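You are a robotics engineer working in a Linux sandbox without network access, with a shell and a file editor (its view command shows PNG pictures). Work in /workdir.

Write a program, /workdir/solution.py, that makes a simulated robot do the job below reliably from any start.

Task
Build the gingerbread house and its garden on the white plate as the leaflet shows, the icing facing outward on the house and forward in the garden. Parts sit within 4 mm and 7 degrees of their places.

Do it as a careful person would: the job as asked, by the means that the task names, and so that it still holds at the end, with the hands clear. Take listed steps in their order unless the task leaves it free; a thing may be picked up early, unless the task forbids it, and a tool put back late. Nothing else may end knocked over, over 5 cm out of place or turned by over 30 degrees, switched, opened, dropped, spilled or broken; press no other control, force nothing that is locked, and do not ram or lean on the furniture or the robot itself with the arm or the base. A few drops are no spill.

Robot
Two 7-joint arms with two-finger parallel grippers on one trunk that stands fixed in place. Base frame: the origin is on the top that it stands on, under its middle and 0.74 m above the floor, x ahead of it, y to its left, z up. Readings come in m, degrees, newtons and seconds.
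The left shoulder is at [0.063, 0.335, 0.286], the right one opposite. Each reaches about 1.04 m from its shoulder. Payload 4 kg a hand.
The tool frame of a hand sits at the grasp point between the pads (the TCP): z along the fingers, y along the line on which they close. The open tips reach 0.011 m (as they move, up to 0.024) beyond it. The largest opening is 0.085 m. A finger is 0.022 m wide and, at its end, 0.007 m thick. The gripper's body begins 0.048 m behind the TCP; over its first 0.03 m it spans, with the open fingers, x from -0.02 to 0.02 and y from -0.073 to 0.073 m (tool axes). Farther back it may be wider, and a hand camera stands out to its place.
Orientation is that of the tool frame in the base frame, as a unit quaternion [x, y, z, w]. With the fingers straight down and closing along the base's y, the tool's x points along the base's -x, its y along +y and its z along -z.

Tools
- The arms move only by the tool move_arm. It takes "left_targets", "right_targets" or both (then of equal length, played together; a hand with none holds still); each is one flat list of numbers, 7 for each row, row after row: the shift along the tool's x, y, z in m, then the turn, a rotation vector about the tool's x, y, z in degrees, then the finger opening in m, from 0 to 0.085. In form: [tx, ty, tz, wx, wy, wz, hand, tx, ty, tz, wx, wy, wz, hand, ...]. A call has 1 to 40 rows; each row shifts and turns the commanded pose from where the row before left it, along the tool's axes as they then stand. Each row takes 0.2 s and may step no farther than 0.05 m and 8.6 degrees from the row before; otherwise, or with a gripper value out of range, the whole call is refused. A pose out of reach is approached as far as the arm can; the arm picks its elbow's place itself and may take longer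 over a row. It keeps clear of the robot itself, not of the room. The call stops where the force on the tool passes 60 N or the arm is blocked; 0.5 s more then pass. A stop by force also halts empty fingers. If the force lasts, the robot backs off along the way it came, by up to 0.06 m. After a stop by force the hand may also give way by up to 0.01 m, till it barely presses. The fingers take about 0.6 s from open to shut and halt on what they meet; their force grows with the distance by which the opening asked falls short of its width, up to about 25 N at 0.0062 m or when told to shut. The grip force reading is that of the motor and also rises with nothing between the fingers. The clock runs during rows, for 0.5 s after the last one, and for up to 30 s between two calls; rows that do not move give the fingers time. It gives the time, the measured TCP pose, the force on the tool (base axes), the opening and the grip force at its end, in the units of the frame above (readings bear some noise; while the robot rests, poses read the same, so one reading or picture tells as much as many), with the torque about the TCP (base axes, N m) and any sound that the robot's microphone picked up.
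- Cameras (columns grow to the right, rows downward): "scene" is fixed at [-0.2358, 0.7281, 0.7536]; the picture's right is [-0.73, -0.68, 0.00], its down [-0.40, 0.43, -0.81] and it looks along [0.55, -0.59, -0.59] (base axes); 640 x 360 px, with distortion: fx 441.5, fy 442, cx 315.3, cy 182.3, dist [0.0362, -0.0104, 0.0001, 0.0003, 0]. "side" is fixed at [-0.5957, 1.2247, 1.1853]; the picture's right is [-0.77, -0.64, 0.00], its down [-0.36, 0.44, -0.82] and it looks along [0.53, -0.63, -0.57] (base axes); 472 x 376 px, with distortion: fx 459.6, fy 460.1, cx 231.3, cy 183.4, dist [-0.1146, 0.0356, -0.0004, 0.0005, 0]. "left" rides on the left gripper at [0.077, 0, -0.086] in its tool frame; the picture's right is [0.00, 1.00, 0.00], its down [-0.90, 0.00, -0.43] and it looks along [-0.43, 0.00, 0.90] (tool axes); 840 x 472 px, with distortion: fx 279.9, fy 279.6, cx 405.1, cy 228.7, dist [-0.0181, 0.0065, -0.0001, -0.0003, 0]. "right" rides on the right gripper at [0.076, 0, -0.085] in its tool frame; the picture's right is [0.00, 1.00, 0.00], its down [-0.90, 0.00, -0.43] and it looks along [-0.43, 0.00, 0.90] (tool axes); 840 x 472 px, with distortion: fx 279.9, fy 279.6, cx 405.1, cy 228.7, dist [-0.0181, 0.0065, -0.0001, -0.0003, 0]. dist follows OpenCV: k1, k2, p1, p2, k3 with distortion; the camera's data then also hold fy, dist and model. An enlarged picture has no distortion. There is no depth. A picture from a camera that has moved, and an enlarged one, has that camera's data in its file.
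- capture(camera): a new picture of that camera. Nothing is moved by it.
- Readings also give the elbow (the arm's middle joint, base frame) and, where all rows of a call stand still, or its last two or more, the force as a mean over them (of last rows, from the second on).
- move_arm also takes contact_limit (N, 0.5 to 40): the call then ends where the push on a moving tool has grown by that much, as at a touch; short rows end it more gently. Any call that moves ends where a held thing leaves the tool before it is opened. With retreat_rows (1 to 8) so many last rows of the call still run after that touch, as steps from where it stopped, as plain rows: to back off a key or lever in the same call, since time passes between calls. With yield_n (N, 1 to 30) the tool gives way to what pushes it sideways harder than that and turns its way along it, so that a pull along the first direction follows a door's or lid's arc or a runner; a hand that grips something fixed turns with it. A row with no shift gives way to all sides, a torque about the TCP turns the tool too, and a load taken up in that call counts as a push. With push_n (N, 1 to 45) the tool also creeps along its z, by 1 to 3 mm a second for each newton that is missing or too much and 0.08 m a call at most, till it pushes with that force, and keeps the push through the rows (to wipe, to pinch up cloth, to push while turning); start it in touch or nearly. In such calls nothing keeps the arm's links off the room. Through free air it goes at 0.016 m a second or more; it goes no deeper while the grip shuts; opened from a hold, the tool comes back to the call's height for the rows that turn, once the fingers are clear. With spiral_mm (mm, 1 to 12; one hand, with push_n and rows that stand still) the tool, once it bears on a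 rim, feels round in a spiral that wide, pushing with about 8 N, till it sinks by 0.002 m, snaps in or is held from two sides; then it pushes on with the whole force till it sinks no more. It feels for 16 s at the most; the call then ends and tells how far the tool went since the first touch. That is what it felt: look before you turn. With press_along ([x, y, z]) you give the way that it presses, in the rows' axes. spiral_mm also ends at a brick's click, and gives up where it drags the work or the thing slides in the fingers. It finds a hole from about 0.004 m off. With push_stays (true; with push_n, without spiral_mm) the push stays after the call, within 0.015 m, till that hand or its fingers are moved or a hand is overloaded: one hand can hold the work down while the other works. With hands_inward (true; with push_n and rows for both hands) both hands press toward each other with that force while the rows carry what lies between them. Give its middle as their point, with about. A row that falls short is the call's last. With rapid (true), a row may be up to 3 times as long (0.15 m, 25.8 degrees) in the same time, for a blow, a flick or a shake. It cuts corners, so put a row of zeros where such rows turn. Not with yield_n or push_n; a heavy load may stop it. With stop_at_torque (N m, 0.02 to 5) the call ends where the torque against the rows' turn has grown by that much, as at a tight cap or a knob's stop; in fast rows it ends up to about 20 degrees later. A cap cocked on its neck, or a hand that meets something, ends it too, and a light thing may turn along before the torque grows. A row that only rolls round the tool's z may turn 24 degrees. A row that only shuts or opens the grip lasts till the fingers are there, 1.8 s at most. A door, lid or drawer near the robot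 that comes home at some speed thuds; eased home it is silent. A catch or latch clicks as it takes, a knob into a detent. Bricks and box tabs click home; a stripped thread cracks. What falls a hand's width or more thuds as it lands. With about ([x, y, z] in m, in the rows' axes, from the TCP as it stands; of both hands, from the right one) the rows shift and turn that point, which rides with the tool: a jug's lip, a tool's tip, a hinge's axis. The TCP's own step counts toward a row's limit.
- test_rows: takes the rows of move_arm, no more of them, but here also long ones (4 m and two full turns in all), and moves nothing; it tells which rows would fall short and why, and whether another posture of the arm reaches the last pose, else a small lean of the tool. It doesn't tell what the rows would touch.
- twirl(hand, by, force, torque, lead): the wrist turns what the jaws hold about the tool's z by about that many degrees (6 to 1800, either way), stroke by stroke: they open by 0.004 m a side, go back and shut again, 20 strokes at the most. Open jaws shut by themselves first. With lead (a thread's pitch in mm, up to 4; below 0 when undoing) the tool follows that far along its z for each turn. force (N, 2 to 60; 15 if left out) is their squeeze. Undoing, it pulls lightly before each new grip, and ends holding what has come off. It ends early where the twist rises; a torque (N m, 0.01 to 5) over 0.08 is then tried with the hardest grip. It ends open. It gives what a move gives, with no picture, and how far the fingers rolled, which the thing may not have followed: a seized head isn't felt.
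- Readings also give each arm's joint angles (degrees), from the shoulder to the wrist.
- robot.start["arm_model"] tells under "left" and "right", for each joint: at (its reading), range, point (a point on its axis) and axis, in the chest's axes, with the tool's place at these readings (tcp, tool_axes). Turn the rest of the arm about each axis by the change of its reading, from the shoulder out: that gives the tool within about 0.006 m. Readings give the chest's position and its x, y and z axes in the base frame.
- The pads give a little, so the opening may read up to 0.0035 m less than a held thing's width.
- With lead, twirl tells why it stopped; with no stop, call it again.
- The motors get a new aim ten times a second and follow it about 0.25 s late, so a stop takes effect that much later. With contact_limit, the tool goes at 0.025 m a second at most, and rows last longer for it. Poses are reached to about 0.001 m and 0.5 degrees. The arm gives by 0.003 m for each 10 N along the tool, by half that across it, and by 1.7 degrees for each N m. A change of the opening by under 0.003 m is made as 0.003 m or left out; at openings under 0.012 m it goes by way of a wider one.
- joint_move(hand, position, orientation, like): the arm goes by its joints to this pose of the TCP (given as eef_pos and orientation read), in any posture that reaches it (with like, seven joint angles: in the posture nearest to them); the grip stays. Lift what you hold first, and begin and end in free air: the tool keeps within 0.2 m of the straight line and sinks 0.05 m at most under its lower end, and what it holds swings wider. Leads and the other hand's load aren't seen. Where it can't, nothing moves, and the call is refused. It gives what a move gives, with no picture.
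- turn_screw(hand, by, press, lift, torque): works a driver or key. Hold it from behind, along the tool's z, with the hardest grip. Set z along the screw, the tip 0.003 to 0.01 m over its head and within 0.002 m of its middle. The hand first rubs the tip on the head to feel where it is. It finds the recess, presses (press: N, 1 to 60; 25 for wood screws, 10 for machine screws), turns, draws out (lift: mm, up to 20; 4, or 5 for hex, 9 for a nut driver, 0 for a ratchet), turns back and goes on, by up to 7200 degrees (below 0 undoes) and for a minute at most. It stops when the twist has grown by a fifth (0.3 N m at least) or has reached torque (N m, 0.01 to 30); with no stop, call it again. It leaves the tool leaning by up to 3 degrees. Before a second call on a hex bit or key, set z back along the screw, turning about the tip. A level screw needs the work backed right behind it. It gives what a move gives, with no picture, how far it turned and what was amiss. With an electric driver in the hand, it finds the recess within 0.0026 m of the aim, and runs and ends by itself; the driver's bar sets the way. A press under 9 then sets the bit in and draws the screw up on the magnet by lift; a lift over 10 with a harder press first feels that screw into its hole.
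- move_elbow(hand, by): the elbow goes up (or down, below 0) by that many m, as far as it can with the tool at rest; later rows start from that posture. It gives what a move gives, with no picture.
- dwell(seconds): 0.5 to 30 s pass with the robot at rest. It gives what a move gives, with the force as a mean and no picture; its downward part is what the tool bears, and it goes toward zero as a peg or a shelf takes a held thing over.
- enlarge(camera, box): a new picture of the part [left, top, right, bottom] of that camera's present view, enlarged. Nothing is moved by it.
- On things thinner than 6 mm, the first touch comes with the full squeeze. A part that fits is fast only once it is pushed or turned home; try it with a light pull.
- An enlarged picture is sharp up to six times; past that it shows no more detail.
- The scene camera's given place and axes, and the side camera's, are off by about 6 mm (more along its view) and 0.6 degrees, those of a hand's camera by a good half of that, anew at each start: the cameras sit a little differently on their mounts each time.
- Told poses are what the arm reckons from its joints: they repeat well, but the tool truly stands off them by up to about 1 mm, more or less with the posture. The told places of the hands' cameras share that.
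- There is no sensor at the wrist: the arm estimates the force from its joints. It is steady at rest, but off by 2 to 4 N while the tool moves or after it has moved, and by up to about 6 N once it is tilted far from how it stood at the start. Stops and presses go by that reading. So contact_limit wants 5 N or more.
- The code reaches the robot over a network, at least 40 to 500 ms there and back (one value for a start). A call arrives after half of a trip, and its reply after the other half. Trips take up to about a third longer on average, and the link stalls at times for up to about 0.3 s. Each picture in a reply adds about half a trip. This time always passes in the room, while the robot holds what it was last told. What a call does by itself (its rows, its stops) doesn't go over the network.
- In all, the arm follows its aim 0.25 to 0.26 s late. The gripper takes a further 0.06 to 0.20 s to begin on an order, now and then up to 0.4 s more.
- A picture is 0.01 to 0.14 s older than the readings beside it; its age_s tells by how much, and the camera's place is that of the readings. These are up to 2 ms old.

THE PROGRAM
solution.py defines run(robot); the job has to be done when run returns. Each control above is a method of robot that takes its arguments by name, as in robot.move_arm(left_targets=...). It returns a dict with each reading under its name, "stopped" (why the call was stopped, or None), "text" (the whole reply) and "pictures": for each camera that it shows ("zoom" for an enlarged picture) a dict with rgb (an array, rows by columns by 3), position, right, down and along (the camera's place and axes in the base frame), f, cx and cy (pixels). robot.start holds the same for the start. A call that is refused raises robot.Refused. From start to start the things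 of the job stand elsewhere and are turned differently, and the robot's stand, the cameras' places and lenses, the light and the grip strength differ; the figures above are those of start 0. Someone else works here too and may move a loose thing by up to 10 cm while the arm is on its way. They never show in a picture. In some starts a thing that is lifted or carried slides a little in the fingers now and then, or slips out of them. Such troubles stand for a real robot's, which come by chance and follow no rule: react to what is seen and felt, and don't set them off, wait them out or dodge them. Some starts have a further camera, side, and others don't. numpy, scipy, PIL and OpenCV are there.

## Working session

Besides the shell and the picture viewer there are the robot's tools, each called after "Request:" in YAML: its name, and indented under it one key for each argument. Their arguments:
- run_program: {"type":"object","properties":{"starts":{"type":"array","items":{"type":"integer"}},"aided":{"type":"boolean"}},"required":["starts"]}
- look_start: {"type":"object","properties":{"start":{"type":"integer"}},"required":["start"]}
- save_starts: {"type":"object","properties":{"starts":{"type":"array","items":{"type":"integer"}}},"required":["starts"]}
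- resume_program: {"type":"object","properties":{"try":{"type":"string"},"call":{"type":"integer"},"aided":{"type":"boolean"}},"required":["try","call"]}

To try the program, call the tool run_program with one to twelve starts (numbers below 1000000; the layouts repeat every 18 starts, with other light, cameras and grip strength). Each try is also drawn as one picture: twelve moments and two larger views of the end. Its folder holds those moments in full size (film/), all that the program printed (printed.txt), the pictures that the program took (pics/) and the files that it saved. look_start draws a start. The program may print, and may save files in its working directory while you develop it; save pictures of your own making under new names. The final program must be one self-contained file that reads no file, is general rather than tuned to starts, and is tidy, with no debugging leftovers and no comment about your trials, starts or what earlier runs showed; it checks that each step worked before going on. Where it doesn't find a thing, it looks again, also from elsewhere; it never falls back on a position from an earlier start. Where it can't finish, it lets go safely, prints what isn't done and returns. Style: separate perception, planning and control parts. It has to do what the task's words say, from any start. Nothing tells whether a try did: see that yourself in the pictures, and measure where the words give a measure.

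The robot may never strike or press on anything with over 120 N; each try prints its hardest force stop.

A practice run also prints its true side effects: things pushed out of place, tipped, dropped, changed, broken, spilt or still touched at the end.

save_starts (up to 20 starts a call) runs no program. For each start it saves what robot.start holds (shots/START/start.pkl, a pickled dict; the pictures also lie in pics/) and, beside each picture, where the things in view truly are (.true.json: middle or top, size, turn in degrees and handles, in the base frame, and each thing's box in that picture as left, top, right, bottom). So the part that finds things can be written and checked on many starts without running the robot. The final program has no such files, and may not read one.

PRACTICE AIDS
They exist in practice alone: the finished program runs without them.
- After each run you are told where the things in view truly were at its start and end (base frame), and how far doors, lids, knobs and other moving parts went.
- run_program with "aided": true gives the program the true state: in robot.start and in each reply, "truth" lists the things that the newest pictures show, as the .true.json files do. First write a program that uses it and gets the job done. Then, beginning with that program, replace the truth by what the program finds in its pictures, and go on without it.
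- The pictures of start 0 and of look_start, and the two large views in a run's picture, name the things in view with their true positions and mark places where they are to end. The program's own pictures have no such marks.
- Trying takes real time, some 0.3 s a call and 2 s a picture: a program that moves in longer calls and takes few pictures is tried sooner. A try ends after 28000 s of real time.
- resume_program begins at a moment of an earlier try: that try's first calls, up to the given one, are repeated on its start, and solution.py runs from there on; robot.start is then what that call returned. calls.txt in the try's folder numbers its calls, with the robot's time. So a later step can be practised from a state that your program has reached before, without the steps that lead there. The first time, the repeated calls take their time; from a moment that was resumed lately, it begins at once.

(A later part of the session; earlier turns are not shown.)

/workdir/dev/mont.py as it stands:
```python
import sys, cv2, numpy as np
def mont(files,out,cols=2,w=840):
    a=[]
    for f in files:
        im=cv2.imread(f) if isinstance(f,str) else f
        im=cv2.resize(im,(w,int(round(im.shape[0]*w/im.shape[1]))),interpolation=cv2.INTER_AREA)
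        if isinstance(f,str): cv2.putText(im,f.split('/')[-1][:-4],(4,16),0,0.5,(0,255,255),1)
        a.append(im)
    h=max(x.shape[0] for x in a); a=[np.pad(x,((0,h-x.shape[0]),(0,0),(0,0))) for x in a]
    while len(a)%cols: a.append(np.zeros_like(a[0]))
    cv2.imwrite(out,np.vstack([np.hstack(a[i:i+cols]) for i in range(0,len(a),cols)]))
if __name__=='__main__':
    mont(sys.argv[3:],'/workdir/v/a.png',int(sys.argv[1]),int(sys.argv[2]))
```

```bash
cd /workdir; cat src/s4_planning.py; cat dev/t3.py; cat dev/lib.py
```

```text
# ==================================================================================================
# Planning
# ==================================================================================================

FINGER_TIP = 24 * MM
WIDE_OPEN = 85 * MM
OPEN_BY = 9 * MM
BACK_OFF = 45 * MM
HEADROOM = 0.14
MAST = as_balls([(0, 0, 0.02), (0, 0, 0.08), (0, 0, 0.13)], 0.062)
MAST = join_balls([MAST, as_balls([(-0.45 * rise, 0, 0.14 + rise) for rise in span(0.03, 0.7, 0.04)], 0.04)])


# ---- The arms ----

def hand_balls(opening):
    """The gripper, its camera and the wrist, in the tool's frame."""
    half, tip = opening / MM / 2, FINGER_TIP / MM - 13 * (max(opening - 10 * MM, 0) / (75 * MM)) ** 2
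    links = np.linspace((half + 14, tip - 40), (55 + half / 5, -62), 5).tolist() + [(46, -74), (32, -85)]
    finger = [(x, half + 3.5, tip - back, 3.5) for x in (-7.8, -2.6, 2.6, 7.8) for back in (3.2, 9)]
    finger += [(x, half + 8, tip - back, 6) for x in (-5.5, 5.5) for back in (12, 20, 28, 35)]
    finger += [(x, y, z, 10) for x in (-8, 8) for y, z in links]
    body = [(0, 0, -72, 24), (0, 0, -105, 40), (0, 0, -135, 40), (-38, 0, -101, 26), (84, 0, -98, 27),
            (55, 0, -118, 24), (55, -18, -180, 34), (55, 18, -180, 34)]
    body += [(0, 0, z, 50) for z in (-180, -225, -270, -310)]
    return np.array(finger + [(x, -y, z, r) for x, y, z, r in finger] + body) * MM


class Kinematics:
    """One arm's joints, from the robot's own model of it. Joint angles are in radians here."""

    def __init__(self, start, side):
        model = start["arm_model"][side]
        chest = make_pose(np.array(start["chest axes"]).T, start["chest position"])
        self.zero, self.limits = np.radians(model["at"]), np.radians(model["range"])
        self.limits[3, 0] = np.radians(12)
        self.axes = unit(np.array(model["axis"]) @ chest[:3, :3].T)
        self.points = transform(chest, model["point"])
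        self.tool = make_pose(Rotation.from_quat(start[side + "_orientation"]).as_matrix(), start[side + "_eef_pos"])
        self.shoulder = self.points[1]
        self.upper_arm, self.forearm = (np.linalg.norm(self.points[i + 2] - self.points[i]) for i in (1, 3))
        self.wrist_to_tool = np.linalg.norm(self.tool[:3, 3] - self.points[5])
        self.column = as_balls([(*self.shoulder[:2], z) for z in span(0.0, self.shoulder[2], 0.05)], 0.056)

    def forward(self, joints):
        """Tool poses, and the joints' points and axes, for a stack of postures."""
        chain, points, axes = np.tile(np.eye(4), (len(joints), 1, 1)), [], []
        for point, axis, angles in zip(self.points, self.axes, (joints - self.zero).T):
            points.append(chain[:, :3, :3] @ point + chain[:, :3, 3])
            axes.append(chain[:, :3, :3] @ axis)
            link = np.tile(np.eye(4), (len(joints), 1, 1))
            link[:, :3, :3] = Rotation.from_rotvec(angles[:, None] * axis).as_matrix()
            link[:, :3, 3] = point - link[:, :3, :3] @ point
            chain = chain @ link
        return chain @ self.tool, np.stack(points, 1), np.stack(axes, 1)

    def solve(self, tools):
        """Elbow-up postures for a stack of tool poses, and their degrees to the nearest joint limit."""
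        def angle_about(axis, first, second):
            return np.arctan2(dot(np.cross(first, second), axis), dot(first, second))

        wrist = tools[:, :3, 3] - self.wrist_to_tool * tools[:, :3, 2]
        reach, a, b = wrist - self.shoulder, self.upper_arm, self.forearm
        far = np.clip(np.linalg.norm(reach, axis=1), 0.15, a + b - 0.004)
        joints = np.zeros((len(tools), 7))
        joints[:, 0] = np.sign(self.axes[0, 2]) * np.arctan2(reach[:, 1], reach[:, 0])
        joints[:, 1] = np.radians(angle_between(reach, UP)) - np.arccos((a * a + far * far - b * b) / (2 * a * far))
        joints[:, 3] = np.pi - np.arccos((a * a + b * b - far * far) / (2 * a * b))
        for _ in range(3):
            _, points, axes = self.forward(joints)
            rates = np.cross(axes[:, [0, 1, 3]], points[:, 5:6] - points[:, [0, 1, 3]])
            step = np.linalg.solve(rates @ rates.transpose(0, 2, 1) + 1e-5 * np.eye(3), rates @ (wrist - points[:, 5])[..., None])
            joints[:, [0, 1, 3]] += np.clip(step[..., 0], -0.4, 0.4)
        reached, points, axes = self.forward(joints)
        hinge = unit(np.cross(reached[:, :3, 2], tools[:, :3, 2]))
        joints[:, 4] = angle_about(axes[:, 4], axes[:, 5], hinge)
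        joints[:, 5] = angle_about(hinge, reached[:, :3, 2], tools[:, :3, 2])
        flipped = np.abs(joints[:, 4]) > np.radians(125)
        joints[flipped, 4] -= np.pi * np.sign(joints[flipped, 4])
        joints[flipped, 5] *= -1
        reached, _, axes = self.forward(joints)
        joints[:, 6] = angle_about(axes[:, 6], reached[:, :3, 0], tools[:, :3, 0])
        miss = np.linalg.norm(self.forward(joints)[0][:, :3, 3] - tools[:, :3, 3], axis=1)
        margin = np.degrees(np.minimum(joints - self.limits[:, 0], self.limits[:, 1] - joints).min(1))
        margin = np.minimum(margin, np.degrees(np.abs(joints[:, 5])) - 10)
        return joints, np.where(miss < 4 * MM, margin, -90.0)

    def body(self, joints, in_tool):
        """For a stack of postures, the balls that ride on the tool followed by those of the links."""
        tools, points, _ = self.forward(joints)
        links = np.concatenate([np.linspace(points[:, 1], points[:, 3], 9)[2:], np.linspace(points[:, 3], points[:, 5], 7)[1:]])
        links = np.concatenate([links, np.full(links.shape[:2] + (1,), 0.055)], axis=2).transpose(1, 0, 2)
        return np.concatenate([move_balls(tools, in_tool), links], axis=1)


# ---- What is in the way ----

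class Obstacles:
    """What one arm has to keep clear of. Beyond the far edge of the work, unknown things may stand."""
    FAR = 40 * MM

    def __init__(self, balls, column, far_edge):
        fine = balls[:, 3] < 9 * MM
        self.fine, self.coarse, self.column, self.far_edge = balls[fine], balls[~fine], column, far_edge
        self.tree = cKDTree(self.fine[:, :3])

    def gap(self, bodies):
        """The least distance of each body in a stack from the known obstacles and from the trays."""
        def against(balls, others):
            squares = dot(balls[..., :3], balls[..., :3])[..., None] - 2 * balls[..., :3] @ others[:, :3].T + dot(others[:, :3], others[:, :3])
            return (np.sqrt(np.maximum(squares, 0)) - others[:, 3] - balls[..., 3:]).min((1, 2))

        slim = bodies[0, :, 3] < 9 * MM
        over_floor = bodies[..., 2] - bodies[..., 3] - np.where(slim, TRAY_FLOOR, 25 * MM)
        distance, nearest = self.tree.query(bodies[..., :3], distance_upper_bound=0.07)
        to_fine = distance - np.r_[self.fine[:, 3], 0.0][nearest] - bodies[..., 3]
        on_hand = bodies[:, ~slim & (bodies[0, :, 3] < 0.054)]
        gaps = [over_floor.min(1), to_fine.min(1), against(bodies, self.coarse), against(on_hand, self.column)]
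        return np.minimum(np.min(gaps, axis=0), self.FAR)

    def height(self, bodies, near_floor=HEADROOM):
        """How far each body stays above anything that could stand unnoticed on the table."""
        beyond = bodies[..., 0] + bodies[..., 3] - self.far_edge
        floor = np.where(beyond > 0, HEADROOM + 0.15 * ramp(beyond, 0.08, 0.17), near_floor)
        return (bodies[..., 2] - bodies[..., 3] - floor).min(1)

    def room(self, bodies):
        """The clearance for free motion, which stays above the work."""
        return np.minimum(self.gap(bodies) - 20 * MM, self.height(bodies))


def plan_route(kinematics, start, goal, in_tool, obstacles, rest):
    """Postures that lead from start to goal through free air by straight joint motion, or None."""
    def room(first, last):
        steps = np.linspace(first, last, 2 + int(np.degrees(np.abs(last - first).max()) / 3))
        return obstacles.room(kinematics.body(steps, in_tool)).min()

    needed = min(room(start, start), room(goal, goal), 0.0) - 6 * MM
    ends = kinematics.forward(np.array([start, goal]))[0]
    lifts = [kinematics.solve(shifted(ends, rise * UP)) for rise in (0.06, 0.14)]
    first, last = ([[]] + [[joints[i]] for joints, margin in lifts if margin[i] > 2] for i in (0, 1))
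    rests = [np.r_[base, rest[1:6], roll] for base in (rest[0], start[0], goal[0]) for roll in (start[6], goal[6])]
    for middle in [[]] + [[posture] for posture in rests]:
        for before, after in itertools.product(first, last):
            route = [start, *before, *middle, *after, goal]
            if all(room(a, b) >= needed for a, b in zip(route, route[1:])):
                return route
    return None


# ---- Views ----

def camera_pose(eye, target, roll=0.0, squint=0.0):
    """A hand camera's pose that has the target in the part of its picture which the fingers leave free."""
    along = unit(target - eye)
    right = unit(np.cross(UP, along))
    level = make_pose(np.column_stack([right, np.cross(along, right), along]), eye)
    return level @ turn("z", roll) @ turn("y", squint) @ turn("x", -14)


def eyes_near(target, azimuth, elevation, distance):
    """Camera places about a wished-for one, each with the cost of its departure."""
    return [(target + (distance + farther) * direction(azimuth + turned, min(elevation + raised, 86)),
             abs(turned) / 15 + raised / 8 + farther / 0.05)
            for turned in (0, -15, 15, -30, 30, -50, 50) for raised in (0, 8, 16) for farther in (0, 0.05, 0.1)]


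def sight_share(shape, pose, eye, blockers):
    """The share of a part's lower silhouette that an eye can see."""
    points = transform(pose, np.vstack([points for _, points, _ in shape.contours(transform(inverse(pose), eye))]))
    points = points[points[:, 2] < points[:, 2].min() + 35 * MM][::2]
    return 1.0 - hidden(points, eye, blockers).mean()


def eyes_beside(part, own_eye, blockers):
    """Camera places that see a held part across the line of sight of the hand that holds it."""
    foot = part.centre
    foot[2] = part.balls[:, 2].min() + 15 * MM
    own = unit((own_eye - foot) * [1, 1, 0])
    eyes = []
    for azimuth, elevation in itertools.product(range(0, 360, 15), (28, 38, 48, 58)):
        across = np.linalg.norm(np.cross(own, direction(azimuth, 0)))
        if across > 0.55:
            share = sight_share(part.shape, part.pose, foot + 0.3 * direction(azimuth, elevation), blockers)
            eyes += [(foot + distance * direction(azimuth, elevation), 6 * (1 - across) + 8 * (1 - share) + elevation / 20 + distance / 0.1)
                     for distance in (0.26, 0.33, 0.4) if share > 0.4]
    return foot, eyes


def plan_views(arm, target, eyes, rolls, squints, obstacles):
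    """The postures that give one of the views, best first."""
    views = [(eye, roll, squint, cost + abs(squint) / 40) for eye, cost in eyes for roll in rolls for squint in squints]
    if not views:
        return []
    tools = np.array([camera_pose(eye, target, roll, squint) for eye, roll, squint, _ in views]) @ inverse(arm.camera)
    joints, margin = arm.kinematics.solve(tools)
    costs = np.array([view[3] for view in views]) + np.degrees(np.abs(joints - arm.joints).max(1)) / 150
    order = np.flatnonzero(margin > 5)[np.argsort(costs[margin > 5])]
    for batch in np.split(order, np.arange(60, len(order), 60)) if len(order) else []:
        free = obstacles.room(arm.kinematics.body(joints[batch], arm.in_tool(WIDE_OPEN))) > 0
        yield from joints[batch][free]


# ---- Grasps ----

@dataclass(frozen=True)
class Grip:
    """The opening that the fingers read on a thing, and by how much less may be asked of them."""
    width: float
    squeeze: float
    most: float


FACE_GRIP = Grip(6.8 * MM, 0.4 * MM, 0.9 * MM)
KNOB_GRIP = Grip(17.0 * MM, 0.4 * MM, 0.9 * MM)
HEAD_GRIP = Grip(20.8 * MM, 1.4 * MM, 2.0 * MM)
BALL_GRIP = Grip(23.4 * MM, 1.4 * MM, 2.2 * MM)
CANDY_GRIP = Grip(10.9 * MM, 1.4 * MM, 2.2 * MM)
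FACE_SPOTS = {WINDOW_GABLE: [(0, 103)], DOOR_GABLE: [(0, 103)], TREE: [(0, 65)], MAN: [(0, 61)],
              WALL: [(0, 54), (-16, 54), (16, 54)], FENCE: [(0, 30), (-14.4, 30), (14.4, 30)]}


@dataclass(eq=False)
class Grasp:
    """The tool's pose in a part's frame, and the spot between the pads in the tool's frame."""
    tool: np.ndarray
    spot: np.ndarray
    grip: Grip
    cost: float


def pinches(frame, tilt, grip, depth, cost=0.0, sideways=0.0):
    """Both ways to pinch a frame's origin along its y, coming down its z and tilted about that y."""
    for flip in (1, -1):
        spot = np.array([flip * sideways, 0.0, FINGER_TIP - depth])
        tool = frame @ turn("y", 180 + tilt) @ turn("z", 90 - 90 * flip) @ shift(*-spot)
        yield Grasp(tool, spot, grip, cost)


def low_corner_depth(reach, tilt):
    """How far past a spot the tips may go if their lowest corner is to reach so far below it."""
    return (reach - 11 * MM * abs(np.sin(np.radians(tilt)))) / np.cos(np.radians(tilt))


def grasps_of(shape):
    grasps = []
    for x, z in FACE_SPOTS.get(shape, []):
        for tilt in span(-55, 55, 5):
            grasps += pinches(shift(x * MM, 0, z * MM), tilt, FACE_GRIP, 9 * MM, abs(x) / 12)
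    if shape is MAN:
        for tilt in span(-30, 30, 7.5):
            grasps += pinches(shift(z=59.5 * MM) @ turn("z", 90), tilt, HEAD_GRIP, min(6.5 * MM, low_corner_depth(9 * MM, tilt)))
    if shape is ROOF:
        for azimuth, tilt in itertools.product(range(0, 180, 30), span(-40, 40, 10)):
            frame = shift(y=-SKIN - 9 * MM) @ turn("x", 90) @ turn("z", azimuth)
            grasps += pinches(frame, tilt, KNOB_GRIP, low_corner_depth(6.5 * MM, tilt), abs(tilt) / 20)
    if shape is CANDY:
        for roll, tilt in itertools.product(span(-45, 45, 15), span(-30, 30, 10)):
            grasps += pinches(turn("x", roll), tilt, CANDY_GRIP, low_corner_depth(3.5 * MM, tilt), abs(tilt) / 20)
    if shape in LOLLIPOPS:
        for azimuth, tilt in itertools.product(range(0, 360, 30), (0, 15, 25, 35, 45, 55, 65)):
            frame = shift(z=BALL_HEIGHT) @ turn("z", azimuth)
            grasps += pinches(frame, tilt, BALL_GRIP, 6 * MM, sideways=4 * MM * (tilt > 20))
    return grasps


def symmetries_of(shape):
    """The turns in a part's own frame that leave it looking the same."""
    if shape is ROOF:
        return [np.eye(4), turn("y", 180)]
    if shape is CANDY:
        return [turn("z", end) @ turn("x", roll) for end in (0, 180) for roll in span(-45, 45, 15)]
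    if shape in LOLLIPOPS:
        return [turn("z", yaw) for yaw in range(0, 360, 15)]
    return [np.eye(4)]


# ---- Picking and placing ----

def aloft(tools, in_tool):
    """The tool poses raised until all that rides on the tool is above the work."""
    balls = move_balls(tools, in_tool)
    lowest = (balls[..., 2] - balls[..., 3]).min(-1)
    return shifted(tools, np.maximum(HEADROOM + 15 * MM - lowest, 0.0)[..., None] * UP)


def station_costs(arm, shape, tools, grasps, way_out, obstacles):
    """What it costs to take or leave a part with each of the tool poses; infinite where it can't be done."""
    hand = arm.in_tool(max(grasp.grip.width for grasp in grasps[:1]) + OPEN_BY)
    backed, raised = tools @ shift(z=-BACK_OFF), shifted(tools, 30 * MM * way_out)
    bottoms = move_balls(raised @ inverse(np.array([grasp.tool for grasp in grasps])), shape.balls[::4])[..., 2].min(1)
    carried = shifted(raised, np.maximum(HEADROOM + 20 * MM - bottoms, 0.0)[:, None] * UP)
    stops = np.array([aloft(backed, hand), backed, tools, raised, aloft(carried, hand)])
    joints, margin = arm.kinematics.solve(stops.reshape(-1, 4, 4))
    joints, margin = joints.reshape(5, -1, 7), margin.reshape(5, -1).min(0)
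    swing = np.degrees(np.abs(np.diff(joints, axis=0)).max((0, 2)))
    costs = np.full(len(tools), np.inf)
    able = np.flatnonzero((margin > 2.5) & (swing < 50))
    if len(able):
        stages = [joints[2], (joints[1] + 3 * joints[2]) / 4, joints[1], joints[3], joints[0], joints[4]]
        bodies = [arm.kinematics.body(stage[able], hand) for stage in stages]
        gap = np.min([obstacles.gap(body) for body in bodies], axis=0)
        bulk = np.min([obstacles.gap(body[:, hand_bulk(body)]) for body in bodies], axis=0)
        unknown = -np.minimum(obstacles.height(bodies[0], 0.0), 0.0)
        lean = angle_between(tools[able, :3, 2], -UP)
        cost = (lean / 25) ** 2 + 3 * ramp(gap, 6 * MM, MM) + 3 * ramp(bulk, 30 * MM, 3 * MM) + unknown / (15 * MM)
        costs[able] = np.where((gap > MM) & (bulk > 4 * MM), cost + 2 * ramp(margin[able], 10, 2), np.inf)
    return costs, joints[0], joints[4]


def hand_bulk(bodies):
    return bodies[0, :, 3] > 9 * MM


@dataclass
class Transfer:
    """Which arm takes which part how, and the part's pose at the end, in the plate's frame."""
    arm: object
    part: Part
    grasp: Grasp
    goal: np.ndarray
    cost: float


def plan_transfer(arm, part, place, plate, obstacles, grasps=None):
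    """The best way for one arm to bring a part to its place, or None."""
    best = None
    grasps = grasps or grasps_of(part.shape)
    for grip in {grasp.grip for grasp in grasps}:
        group = [grasp for grasp in grasps if grasp.grip is grip]
        tools = part.pose @ np.array([grasp.tool for grasp in group])
        picks, _, lifted = station_costs(arm, part.shape, tools, group, UP, obstacles)
        picks += [grasp.cost for grasp in group]
        pairs = [(i, place.pose @ symmetry) for i in np.argsort(picks)[:40] if np.isfinite(picks[i])
                 for symmetry in symmetries_of(part.shape)]
        if not pairs:
            continue
        chosen = [i for i, _ in pairs]
        tools = np.array([plate @ goal @ group[i].tool for i, goal in pairs])
        costs, _, arrived = station_costs(arm, part.shape, tools, [group[i] for i in chosen], plate[:3, :3] @ place.way_out, obstacles)
        costs += picks[chosen] + np.degrees(np.abs(arrived - lifted[chosen]).max(1)) / 250
        for k in np.argsort(costs)[:8]:
            if np.isfinite(costs[k]):
                eye = transform(tools[k], arm.camera[:3, 3])
                goal = shifted(plate @ pairs[k][1], (place.depth + 3 * MM) * UP)
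                cost = costs[k] + 4 * (1 - sight_share(part.shape, goal, eye + place.depth * UP, obstacles.fine))
                if best is None or cost < best.cost:
                    best = Transfer(arm, part, group[chosen[k]], pairs[k][1], cost)
    return best


from lib import *
class FakeArm:
    def __init__(s,start,side):
        s.side=side; s.kinematics=Kinematics(start,side); p=start['pictures'][side]
        s.camera=inverse(s.kinematics.tool)@make_pose(np.column_stack([p['right'],p['down'],p['along']]),p['position'])
        s.rest=s.joints=np.radians([-35,5,0,80,0,95,0])
    def in_tool(s,o): return hand_balls(o)
    def balls(s): return join_balls([s.kinematics.body(s.joints[None],hand_balls(WIDE_OPEN))[0],s.kinematics.column])
ALL=[p.shape for s in LEAFLET for p in s]
if not os.path.exists('parts.pkl'):
    cal=load('cal.pkl'); out={}
    for d in DATA:
        ps=[]
        for arm,ar in (('left',(.31,.3)),('right',(.31,-.35))):
            vs=[View(load(f'{d}/sur_{arm}{i}.pkl')['pic'],cal[d,arm][0]) for i in range(3)]
            parts=find_parts(vs,ar,ALL)
            for p in parts:
                p=identify(p,vs,[x for x in parts if x is not p]) or Part(p.shape,p.pose@turn('z',0 if p.pose[0,1]>0 else 180))
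                ps.append((p.shape.name,p.pose))
        out[int(d.split('start')[-1])%18]=(cal[d,'left'][1],ps)
    pickle.dump(out,open('parts.pkl','wb'))
SH={s.name:s for s in ALL}
def scene(k):
    plate,ps=load('/workdir/dev/parts.pkl')[k]; parts=[Part(SH[n],p) for n,p in ps]
    start=load(f'/workdir/shots/{k}/start.pkl'); arms=[FakeArm(start,s) for s in ('left','right')]
    return plate,parts,arms
if __name__=='__main__':
  for k in [int(a) for a in sys.argv[1:]] or range(18):
    t0=time.time(); plate,parts,arms=scene(k); built=[]; holders=join_balls(own_holder(p) for p in parts)
    far=max(p.balls[:,0].max() for p in parts)
    line='%2d y%4.0f '%(k,yaw_of(plate))
    def obs(arm,part): return Obstacles(join_balls([p.balls for p in parts+built if p is not part]+[holders,MAST,[a for a in arms if a is not arm][0].balls()]),arm.kinematics.column,far)
    for step in LEAFLET:
        todo=list(step)
        while todo:
            shape=todo[0].shape; pl=[p for p in todo if p.shape is shape]; pa=[p for p in parts if p.shape is shape]
            plans={(a,b):min([t for t in (plan_transfer(arm,a,b,plate,obs(arm,a)) for arm in arms) if t],key=lambda t:t.cost,default=None) for a in pa for b in pl}
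            c=lambda ab:plans[ab].cost if plans[ab] else 100
            order=min((list(zip(perm,pl)) for perm in itertools.permutations(pa)),key=lambda o:sum(map(c,o)))
            a,b=min(order,key=c); t=plans[a,b]
            if t: line+=' %s:%s%.0f/%.0f=%.0f'%(shape.name[:2],t.arm.side[0].upper(),angle_between((a.pose@t.grasp.tool)[:3,2],-UP),angle_between((plate@t.goal@t.grasp.tool)[:3,2],-UP),t.cost)
            else: line+=' %s:FAIL'%shape.name[:2]
            parts.remove(a); todo.remove(b); built.append(Part(shape,plate@b.pose))
    print(line,'%.0fs'%(time.time()-t0),flush=True)
import glob, pickle, sys, time, os
_d=os.path.dirname(os.path.abspath(__file__))+'/../src/'
for _f in sorted(glob.glob(_d+'s[0-9]*.py')): exec(compile(open(_f).read(),_f,'exec'))
np.set_printoptions(suppress=True,precision=2,linewidth=170)
def load(f): return pickle.load(open(f,'rb'))
DATA=sorted(glob.glob('/workdir/runs/01[12]_*'))
def truth(d,name): return [t for t in load(d+'/overw.pkl')['truth'] if t['name']==name]
def draw(view,items,scale=1,reach=0.001,blockers=None):
    im=cv2.resize(view.rgb.astype(np.uint8)[...,::-1],None,fx=scale,fy=scale,interpolation=cv2.INTER_CUBIC).copy()
    px=lambda P:np.round(((view.project(P)+.5)*scale-.5)*16).astype(int)
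    for shape,pose in items:
        for c,p,n in shape.contours(transform(inverse(pose),view.eye)):
            if len(p):
                for u in px(transform(pose,p)): cv2.circle(im,tuple(int(v) for v in np.clip(u,-1e6,1e6)),12,(255,0,255),-1,cv2.LINE_AA,4)
        e=trace(view,shape,pose,reach,NO_BALLS if blockers is None else blockers)
        for u in px(e.points+e.offsets[:,None]*e.normals): cv2.circle(im,tuple(int(v) for v in u),12,(255,255,0),-1,cv2.LINE_AA,4)
    return im
sys.path.insert(0,'/workdir/dev')
from mont import mont
def yaw_of(T): return np.degrees(np.arctan2(T[1,0],T[0,0]))
```

```bash
cd /workdir/dev; (python3 t3.py 0 1 2 3 4 5 6 7 8 > /tmp/t3a.txt 2>&1 &) ; python3 t3.py 9 10 11 12 13 14 15 16 17 > /tmp/t3b.txt 2>&1; sleep 20; cat /tmp/t3a.txt /tmp/t3b.txt
```

```text
 0 y -91  wi:L0/0=1 si:R20/20=4 si:R15/15=7 do:L0/0=0 ro:R10/35=4 ro:L20/29=5 ca:L18/10=4 tr:R1/0=2 tr:R0/0=2 ye:L15/15=1 re:R37/45=15 fe:L5/5=3 fe:L6/5=4 gi:R7/8=7 10s
 1 y-180  wi:L0/0=1 si:R5/5=2 si:R10/10=3 do:L1/0=0 ro:R7/35=4 ro:R8/37=5 ca:R10/10=3 tr:R0/0=2 tr:R1/0=3 ye:L15/15=1 re:L37/45=10 fe:L5/5=3 fe:L5/5=4 gi:R8/8=1 13s
 2 y -86  wi:L0/0=1 si:R10/10=2 si:L20/20=4 do:L0/0=0 ro:R11/35=4 ro:R11/37=4 ca:L15/0=5 tr:R1/0=0 tr:R1/0=0 ye:L0/0=0 re:R26/55=9 fe:R5/5=3 fe:L5/5=3 gi:R8/8=1 12s
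 3 y   7  wi:L0/0=1 si:R10/10=1 si:L20/20=4 do:L0/0=1 ro:R11/37=4 ro:R9/35=5 ca:R30/0=8 tr:R0/0=0 tr:R5/5=0 ye:L16/15=1 re:R37/45=11 fe:L5/5=3 fe:L5/5=3 gi:R8/8=1 12s
 4 y -88  wi:L0/0=1 si:R15/15=1 si:L20/20=4 do:L0/0=0 ro:R9/35=4 ro:R11/37=4 ca:R10/10=4 tr:R0/0=0 tr:R0/0=0 ye:L15/15=1 re:R37/45=9 fe:L5/5=3 fe:L0/0=3 gi:R8/8=1 11s
 5 y -91  wi:L0/0=1 si:R10/10=2 si:L20/20=4 do:L0/0=0 ro:R21/25=4 ro:R10/37=4 ca:R9/10=5 tr:R1/0=0 tr:R1/0=1 ye:L0/0=0 re:FAIL fe:R5/5=3 fe:L5/5=3 gi:R8/8=1 12s
 6 y  -2  wi:L0/0=1 si:R5/5=2 si:R10/10=3 do:L0/0=1 ro:R10/37=4 ro:R9/35=4 ca:R10/10=4 tr:R0/0=0 tr:R0/0=0 ye:L15/15=1 re:R36/45=12 fe:L5/5=3 fe:L5/5=4 gi:R8/7=1 12s
 7 y -91  wi:L0/0=1 si:R5/5=4 si:R20/20=6 do:L0/0=0 ro:R10/37=4 ro:L20/25=5 ca:R18/10=4 tr:R0/0=2 tr:R0/0=2 ye:L15/15=1 re:R16/65=14 fe:L5/5=3 fe:L0/0=3 gi:R8/7=1 9s
 8 y 103  wi:L0/0=1 si:R10/10=1 si:L20/20=3 do:L0/0=0 ro:R10/37=5 ro:R20/29=5 ca:R10/10=4 tr:R0/0=0 tr:L0/0=1 ye:L15/15=2 re:R26/55=9 fe:L5/5=3 fe:L0/0=4 gi:R0/0=1 11s
 9 y -82  wi:L0/0=1 si:R15/15=1 si:L20/20=4 do:L0/0=0 ro:R9/35=4 ro:R10/37=4 ca:R10/10=4 tr:R0/0=0 tr:R0/0=0 ye:L0/0=0 re:FAIL fe:L5/5=3 fe:R5/5=3 gi:R8/7=1 14s
10 y  91  wi:L0/0=1 si:R5/5=4 si:R20/20=6 do:L5/5=0 ro:R11/35=4 ro:L20/29=5 ca:R10/10=4 tr:R1/0=2 tr:L5/5=3 ye:L15/15=1 re:FAIL fe:L5/5=3 fe:L5/5=4 gi:R0/0=1 10s
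11 y 102  wi:L0/0=1 si:R5/5=4 si:R20/20=6 do:L0/0=0 ro:R11/35=4 ro:L21/29=5 ca:R10/10=4 tr:L4/5=3 tr:R1/0=3 ye:L14/15=1 re:FAIL fe:L5/5=3 fe:L5/5=4 gi:R0/0=1 10s
12 y -99  wi:L0/0=1 si:R5/5=2 si:R20/20=3 do:L0/0=0 ro:R10/37=4 ro:R19/25=4 ca:R10/10=3 tr:R0/0=0 tr:R0/0=0 ye:L14/15=1 re:R17/65=17 fe:L5/5=3 fe:L0/0=3 gi:R8/8=1 11s
13 y   3  wi:L1/0=1 si:R5/5=3 si:L40/40=11 do:L0/0=1 ro:R10/35=4 ro:R10/41=5 ca:R18/10=4 tr:R1/0=2 tr:R5/5=3 ye:L15/15=1 re:FAIL fe:L5/5=3 fe:L5/5=4 gi:R0/0=1 10s
14 y -90  wi:L0/0=1 si:R5/5=2 si:R15/15=3 do:L0/0=0 ro:R11/35=4 ro:R20/29=5 ca:R11/10=4 tr:R1/0=0 tr:R0/0=0 ye:L14/15=1 re:FAIL fe:L5/5=3 fe:L1/0=3 gi:R8/8=1 11s
15 y  12  wi:L0/0=1 si:R5/5=1 si:R5/5=3 do:L0/0=1 ro:R10/35=4 ro:L10/37=5 ca:R10/10=3 tr:R0/0=2 tr:R0/0=2 ye:R15/15=1 re:FAIL fe:L5/5=3 fe:R5/5=4 gi:R8/7=1 13s
16 y -68  wi:L0/0=1 si:R15/15=1 si:L20/20=4 do:L0/0=0 ro:R11/35=4 ro:R11/37=4 ca:R18/10=5 tr:R0/0=0 tr:R0/0=0 ye:L1/0=0 re:FAIL fe:L5/5=3 fe:R10/10=3 gi:R7/8=1 10s
17 y -24  wi:L0/0=1 si:R10/10=2 si:L20/20=4 do:L0/0=1 ro:R11/35=4 ro:R10/37=4 ca:R10/10=3 tr:R0/0=1 tr:R0/0=1 ye:L1/0=0 re:FAIL fe:R5/5=3 fe:L5/5=3 gi:R7/7=2 13s
```

View /workdir/start0/pics/000_scene.png

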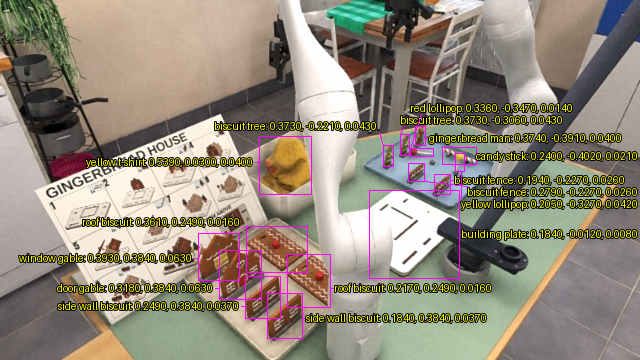

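```bash
cd /workdir; cat dev/base.py; cat dev/e10.py | head -120; ls runs | tail -30
```

```text
import numpy as np, cv2, pickle, math
from scipy.spatial.transform import Rotation as Rot, Slerp

DOWN = np.array([[-1.,0,0],[0,1,0],[0,0,-1]])
def rz(a): return Rot.from_euler('z',a,degrees=True).as_matrix()
def ry(a): return Rot.from_euler('y',a,degrees=True).as_matrix()
def rx(a): return Rot.from_euler('x',a,degrees=True).as_matrix()

class Arm:
    def __init__(s, robot, name, st):
        s.r=robot; s.n=name; s.update(st); s.cp=s.p.copy(); s.cR=s.R.copy(); s.g=0.085
    def update(s, st):
        s.st=st
        s.p=np.array(st[s.n+'_eef_pos']); s.R=Rot.from_quat(st[s.n+'_orientation']).as_matrix()
    def rows(s,p,R,g=None,step=0.045,ang=8):
        g=s.g if g is None else g
        p=np.array(p,float)
        rv=Rot.from_matrix(s.cR.T@R).as_rotvec()
        n=max(1,int(np.ceil(max(np.linalg.norm(p-s.cp)/step,np.degrees(np.linalg.norm(rv))/ang))))
        out=[]; Rc=s.cR.copy()
        for i in range(n):
            out+=list(Rc.T@((p-s.cp)/n))+list(np.degrees(rv)/n)+[g]
            Rc=Rc@Rot.from_rotvec(rv/n).as_matrix()
        return [float(v) for v in out]
    def go(s,p,R,g=None,**kw):
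        rows=s.rows(p,R,g)
        st=s.r.move_arm(**{s.n+'_targets':rows},**kw)
        s.update(st); s.cp=np.array(p,float); s.cR=R.copy()
        if g is not None: s.g=g
        err=np.linalg.norm(s.p-p)
        print(s.n,'go',np.round(p,3),'->',s.p,'err',round(err,4),round(np.degrees(Rot.from_matrix(s.R.T@R).magnitude()),2),st['stopped'],st[s.n+'_joint angles'], list(st.get('pictures',{})))
        if err>0.004: print(st['text']); s.cp=s.p.copy(); s.cR=s.R.copy()
        return st
def T(st,name): return sorted([t for t in st['truth'] if t['name']==name],key=lambda t:-t['centre'][0])
def run(robot):
    import builtins
    f=open('log.txt','w')
    global print
    print=lambda *a: builtins.print(*a,file=f,flush=True)
    L=Arm2(robot,'left',robot.start); R=Arm2(robot,'right',robot.start)
    st0=robot.start
    def seq(A,gs,name,reopen=0.005):
        out=[]
        for g in gs:
            g=float(g)/1000
            s=robot.move_arm(**{A.n+'_targets':([0,0,0,0,0,0,g+reopen]*2 if reopen else [])+[0,0,0,0,0,0,g]*2}); A.g=g
            out.append('%.1f:%.1f/%.1f'%(g*1000,s[A.n+'_finger_gap']*1000,s[A.n+'_gripper_force']))
            if s[A.n+'_gripper_force']>33: break
        print('##',name,' '.join(out),s[A.n+'_ft_force'],s['text'][-80:])
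    def away(A,p,Rg,g): A.go(p,Rg,g); A.go(p-Rg[:,2]*0.05,Rg); A.go(p-Rg[:,2]*0.05+[0,0,0.12],Rg)
    R.jm([0.36,-0.35,0.30],rz(-90)@DOWN)
    t=T(st0,'side wall biscuit')[0]; c=np.array(t['centre'])
    for off,yaw in ((0.0015,0),(0,3),(-0.0025,2)):
        Rg=rz(-90+yaw)@DOWN; p=np.r_[c[0]+off+0.0003,c[1],0.069-0.018+0.024]
        L.jm(p+[0,0,0.09],Rg); L.go(p+[0,0,0.06],Rg,0.02); L.go(p,Rg,0.018); seq(L,[6.4]*4,'wall %s %s'%(off,yaw)); L.shot('wall%d'%yaw,p,2); away(L,p,Rg,0.02)
    t=T(st0,'roof biscuit')[0]; b=np.r_[t['centre'][:2],0.0116+0.002+0.024]; Rg=rz(0)@DOWN
    L.jm(b+[0,0,0.1],Rg); L.go(b+[0,0,0.05],Rg,0.03); L.go(b,Rg); seq(L,np.arange(19,10,-0.5),'knob'); L.shot('knob',b,2); away(L,b,Rg,0.03)
    L.jm([0.36,0.40,0.35],rz(90)@DOWN)
    t=T(st0,'gingerbread man')[0]; b=np.r_[t['centre'][:2],0.0645]+rz(t['yaw'])@[0,0.0017,0]; Rg=rz(t['yaw']-90)@DOWN; p=b+[0,0,0.018]
    R.jm(p+[0,0,0.1],Rg); R.go(p+[0,0,0.05],Rg,0.034); R.go(p,Rg); seq(R,np.arange(23,14,-0.5),'head'); R.shot('head',p,2); away(R,p,Rg,0.034)
    t=T(st0,'yellow lollipop')[0]; b=np.r_[t['centre'][:2],0.0665]; Rg=ry(30)@rz(180)@DOWN; p=b-Rg[:,2]*0.014
    R.jm(p+[0,0,0.1],Rg); R.go(p+[0,0,0.05],Rg,0.036); R.go(p,Rg); seq(R,np.arange(23,13,-0.5),'lolly'); R.shot('lolly',p,2); away(R,p,Rg,0.036)
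    t=T(st0,'candy stick')[0]; b=np.array(t['centre']); Rg=rz(t['yaw']+90)@rx(30)@rz(180)@DOWN; p=b-Rg[:,2]*0.020
    R.jm(p+[0,0,0.1],Rg); R.go(p-Rg[:,2]*0.04,Rg,0.022); R.go(p,Rg); seq(R,list(np.arange(12.5,5.9,-0.5))+[0],'candy'); R.shot('candy',p,2); away(R,p,Rg,0.022)
005_start2
006_start2
007_start2
008_start2
008_start9
009_start2
009_start21
009_start4
009_start9
010_start2
011_start18
011_start19
011_start20
011_start22
011_start23
011_start24
011_start25
011_start26
011_start3
012_start27
012_start28
012_start29
012_start30
012_start31
012_start32
012_start33
012_start34
012_start35
013_start2
013_start4
```

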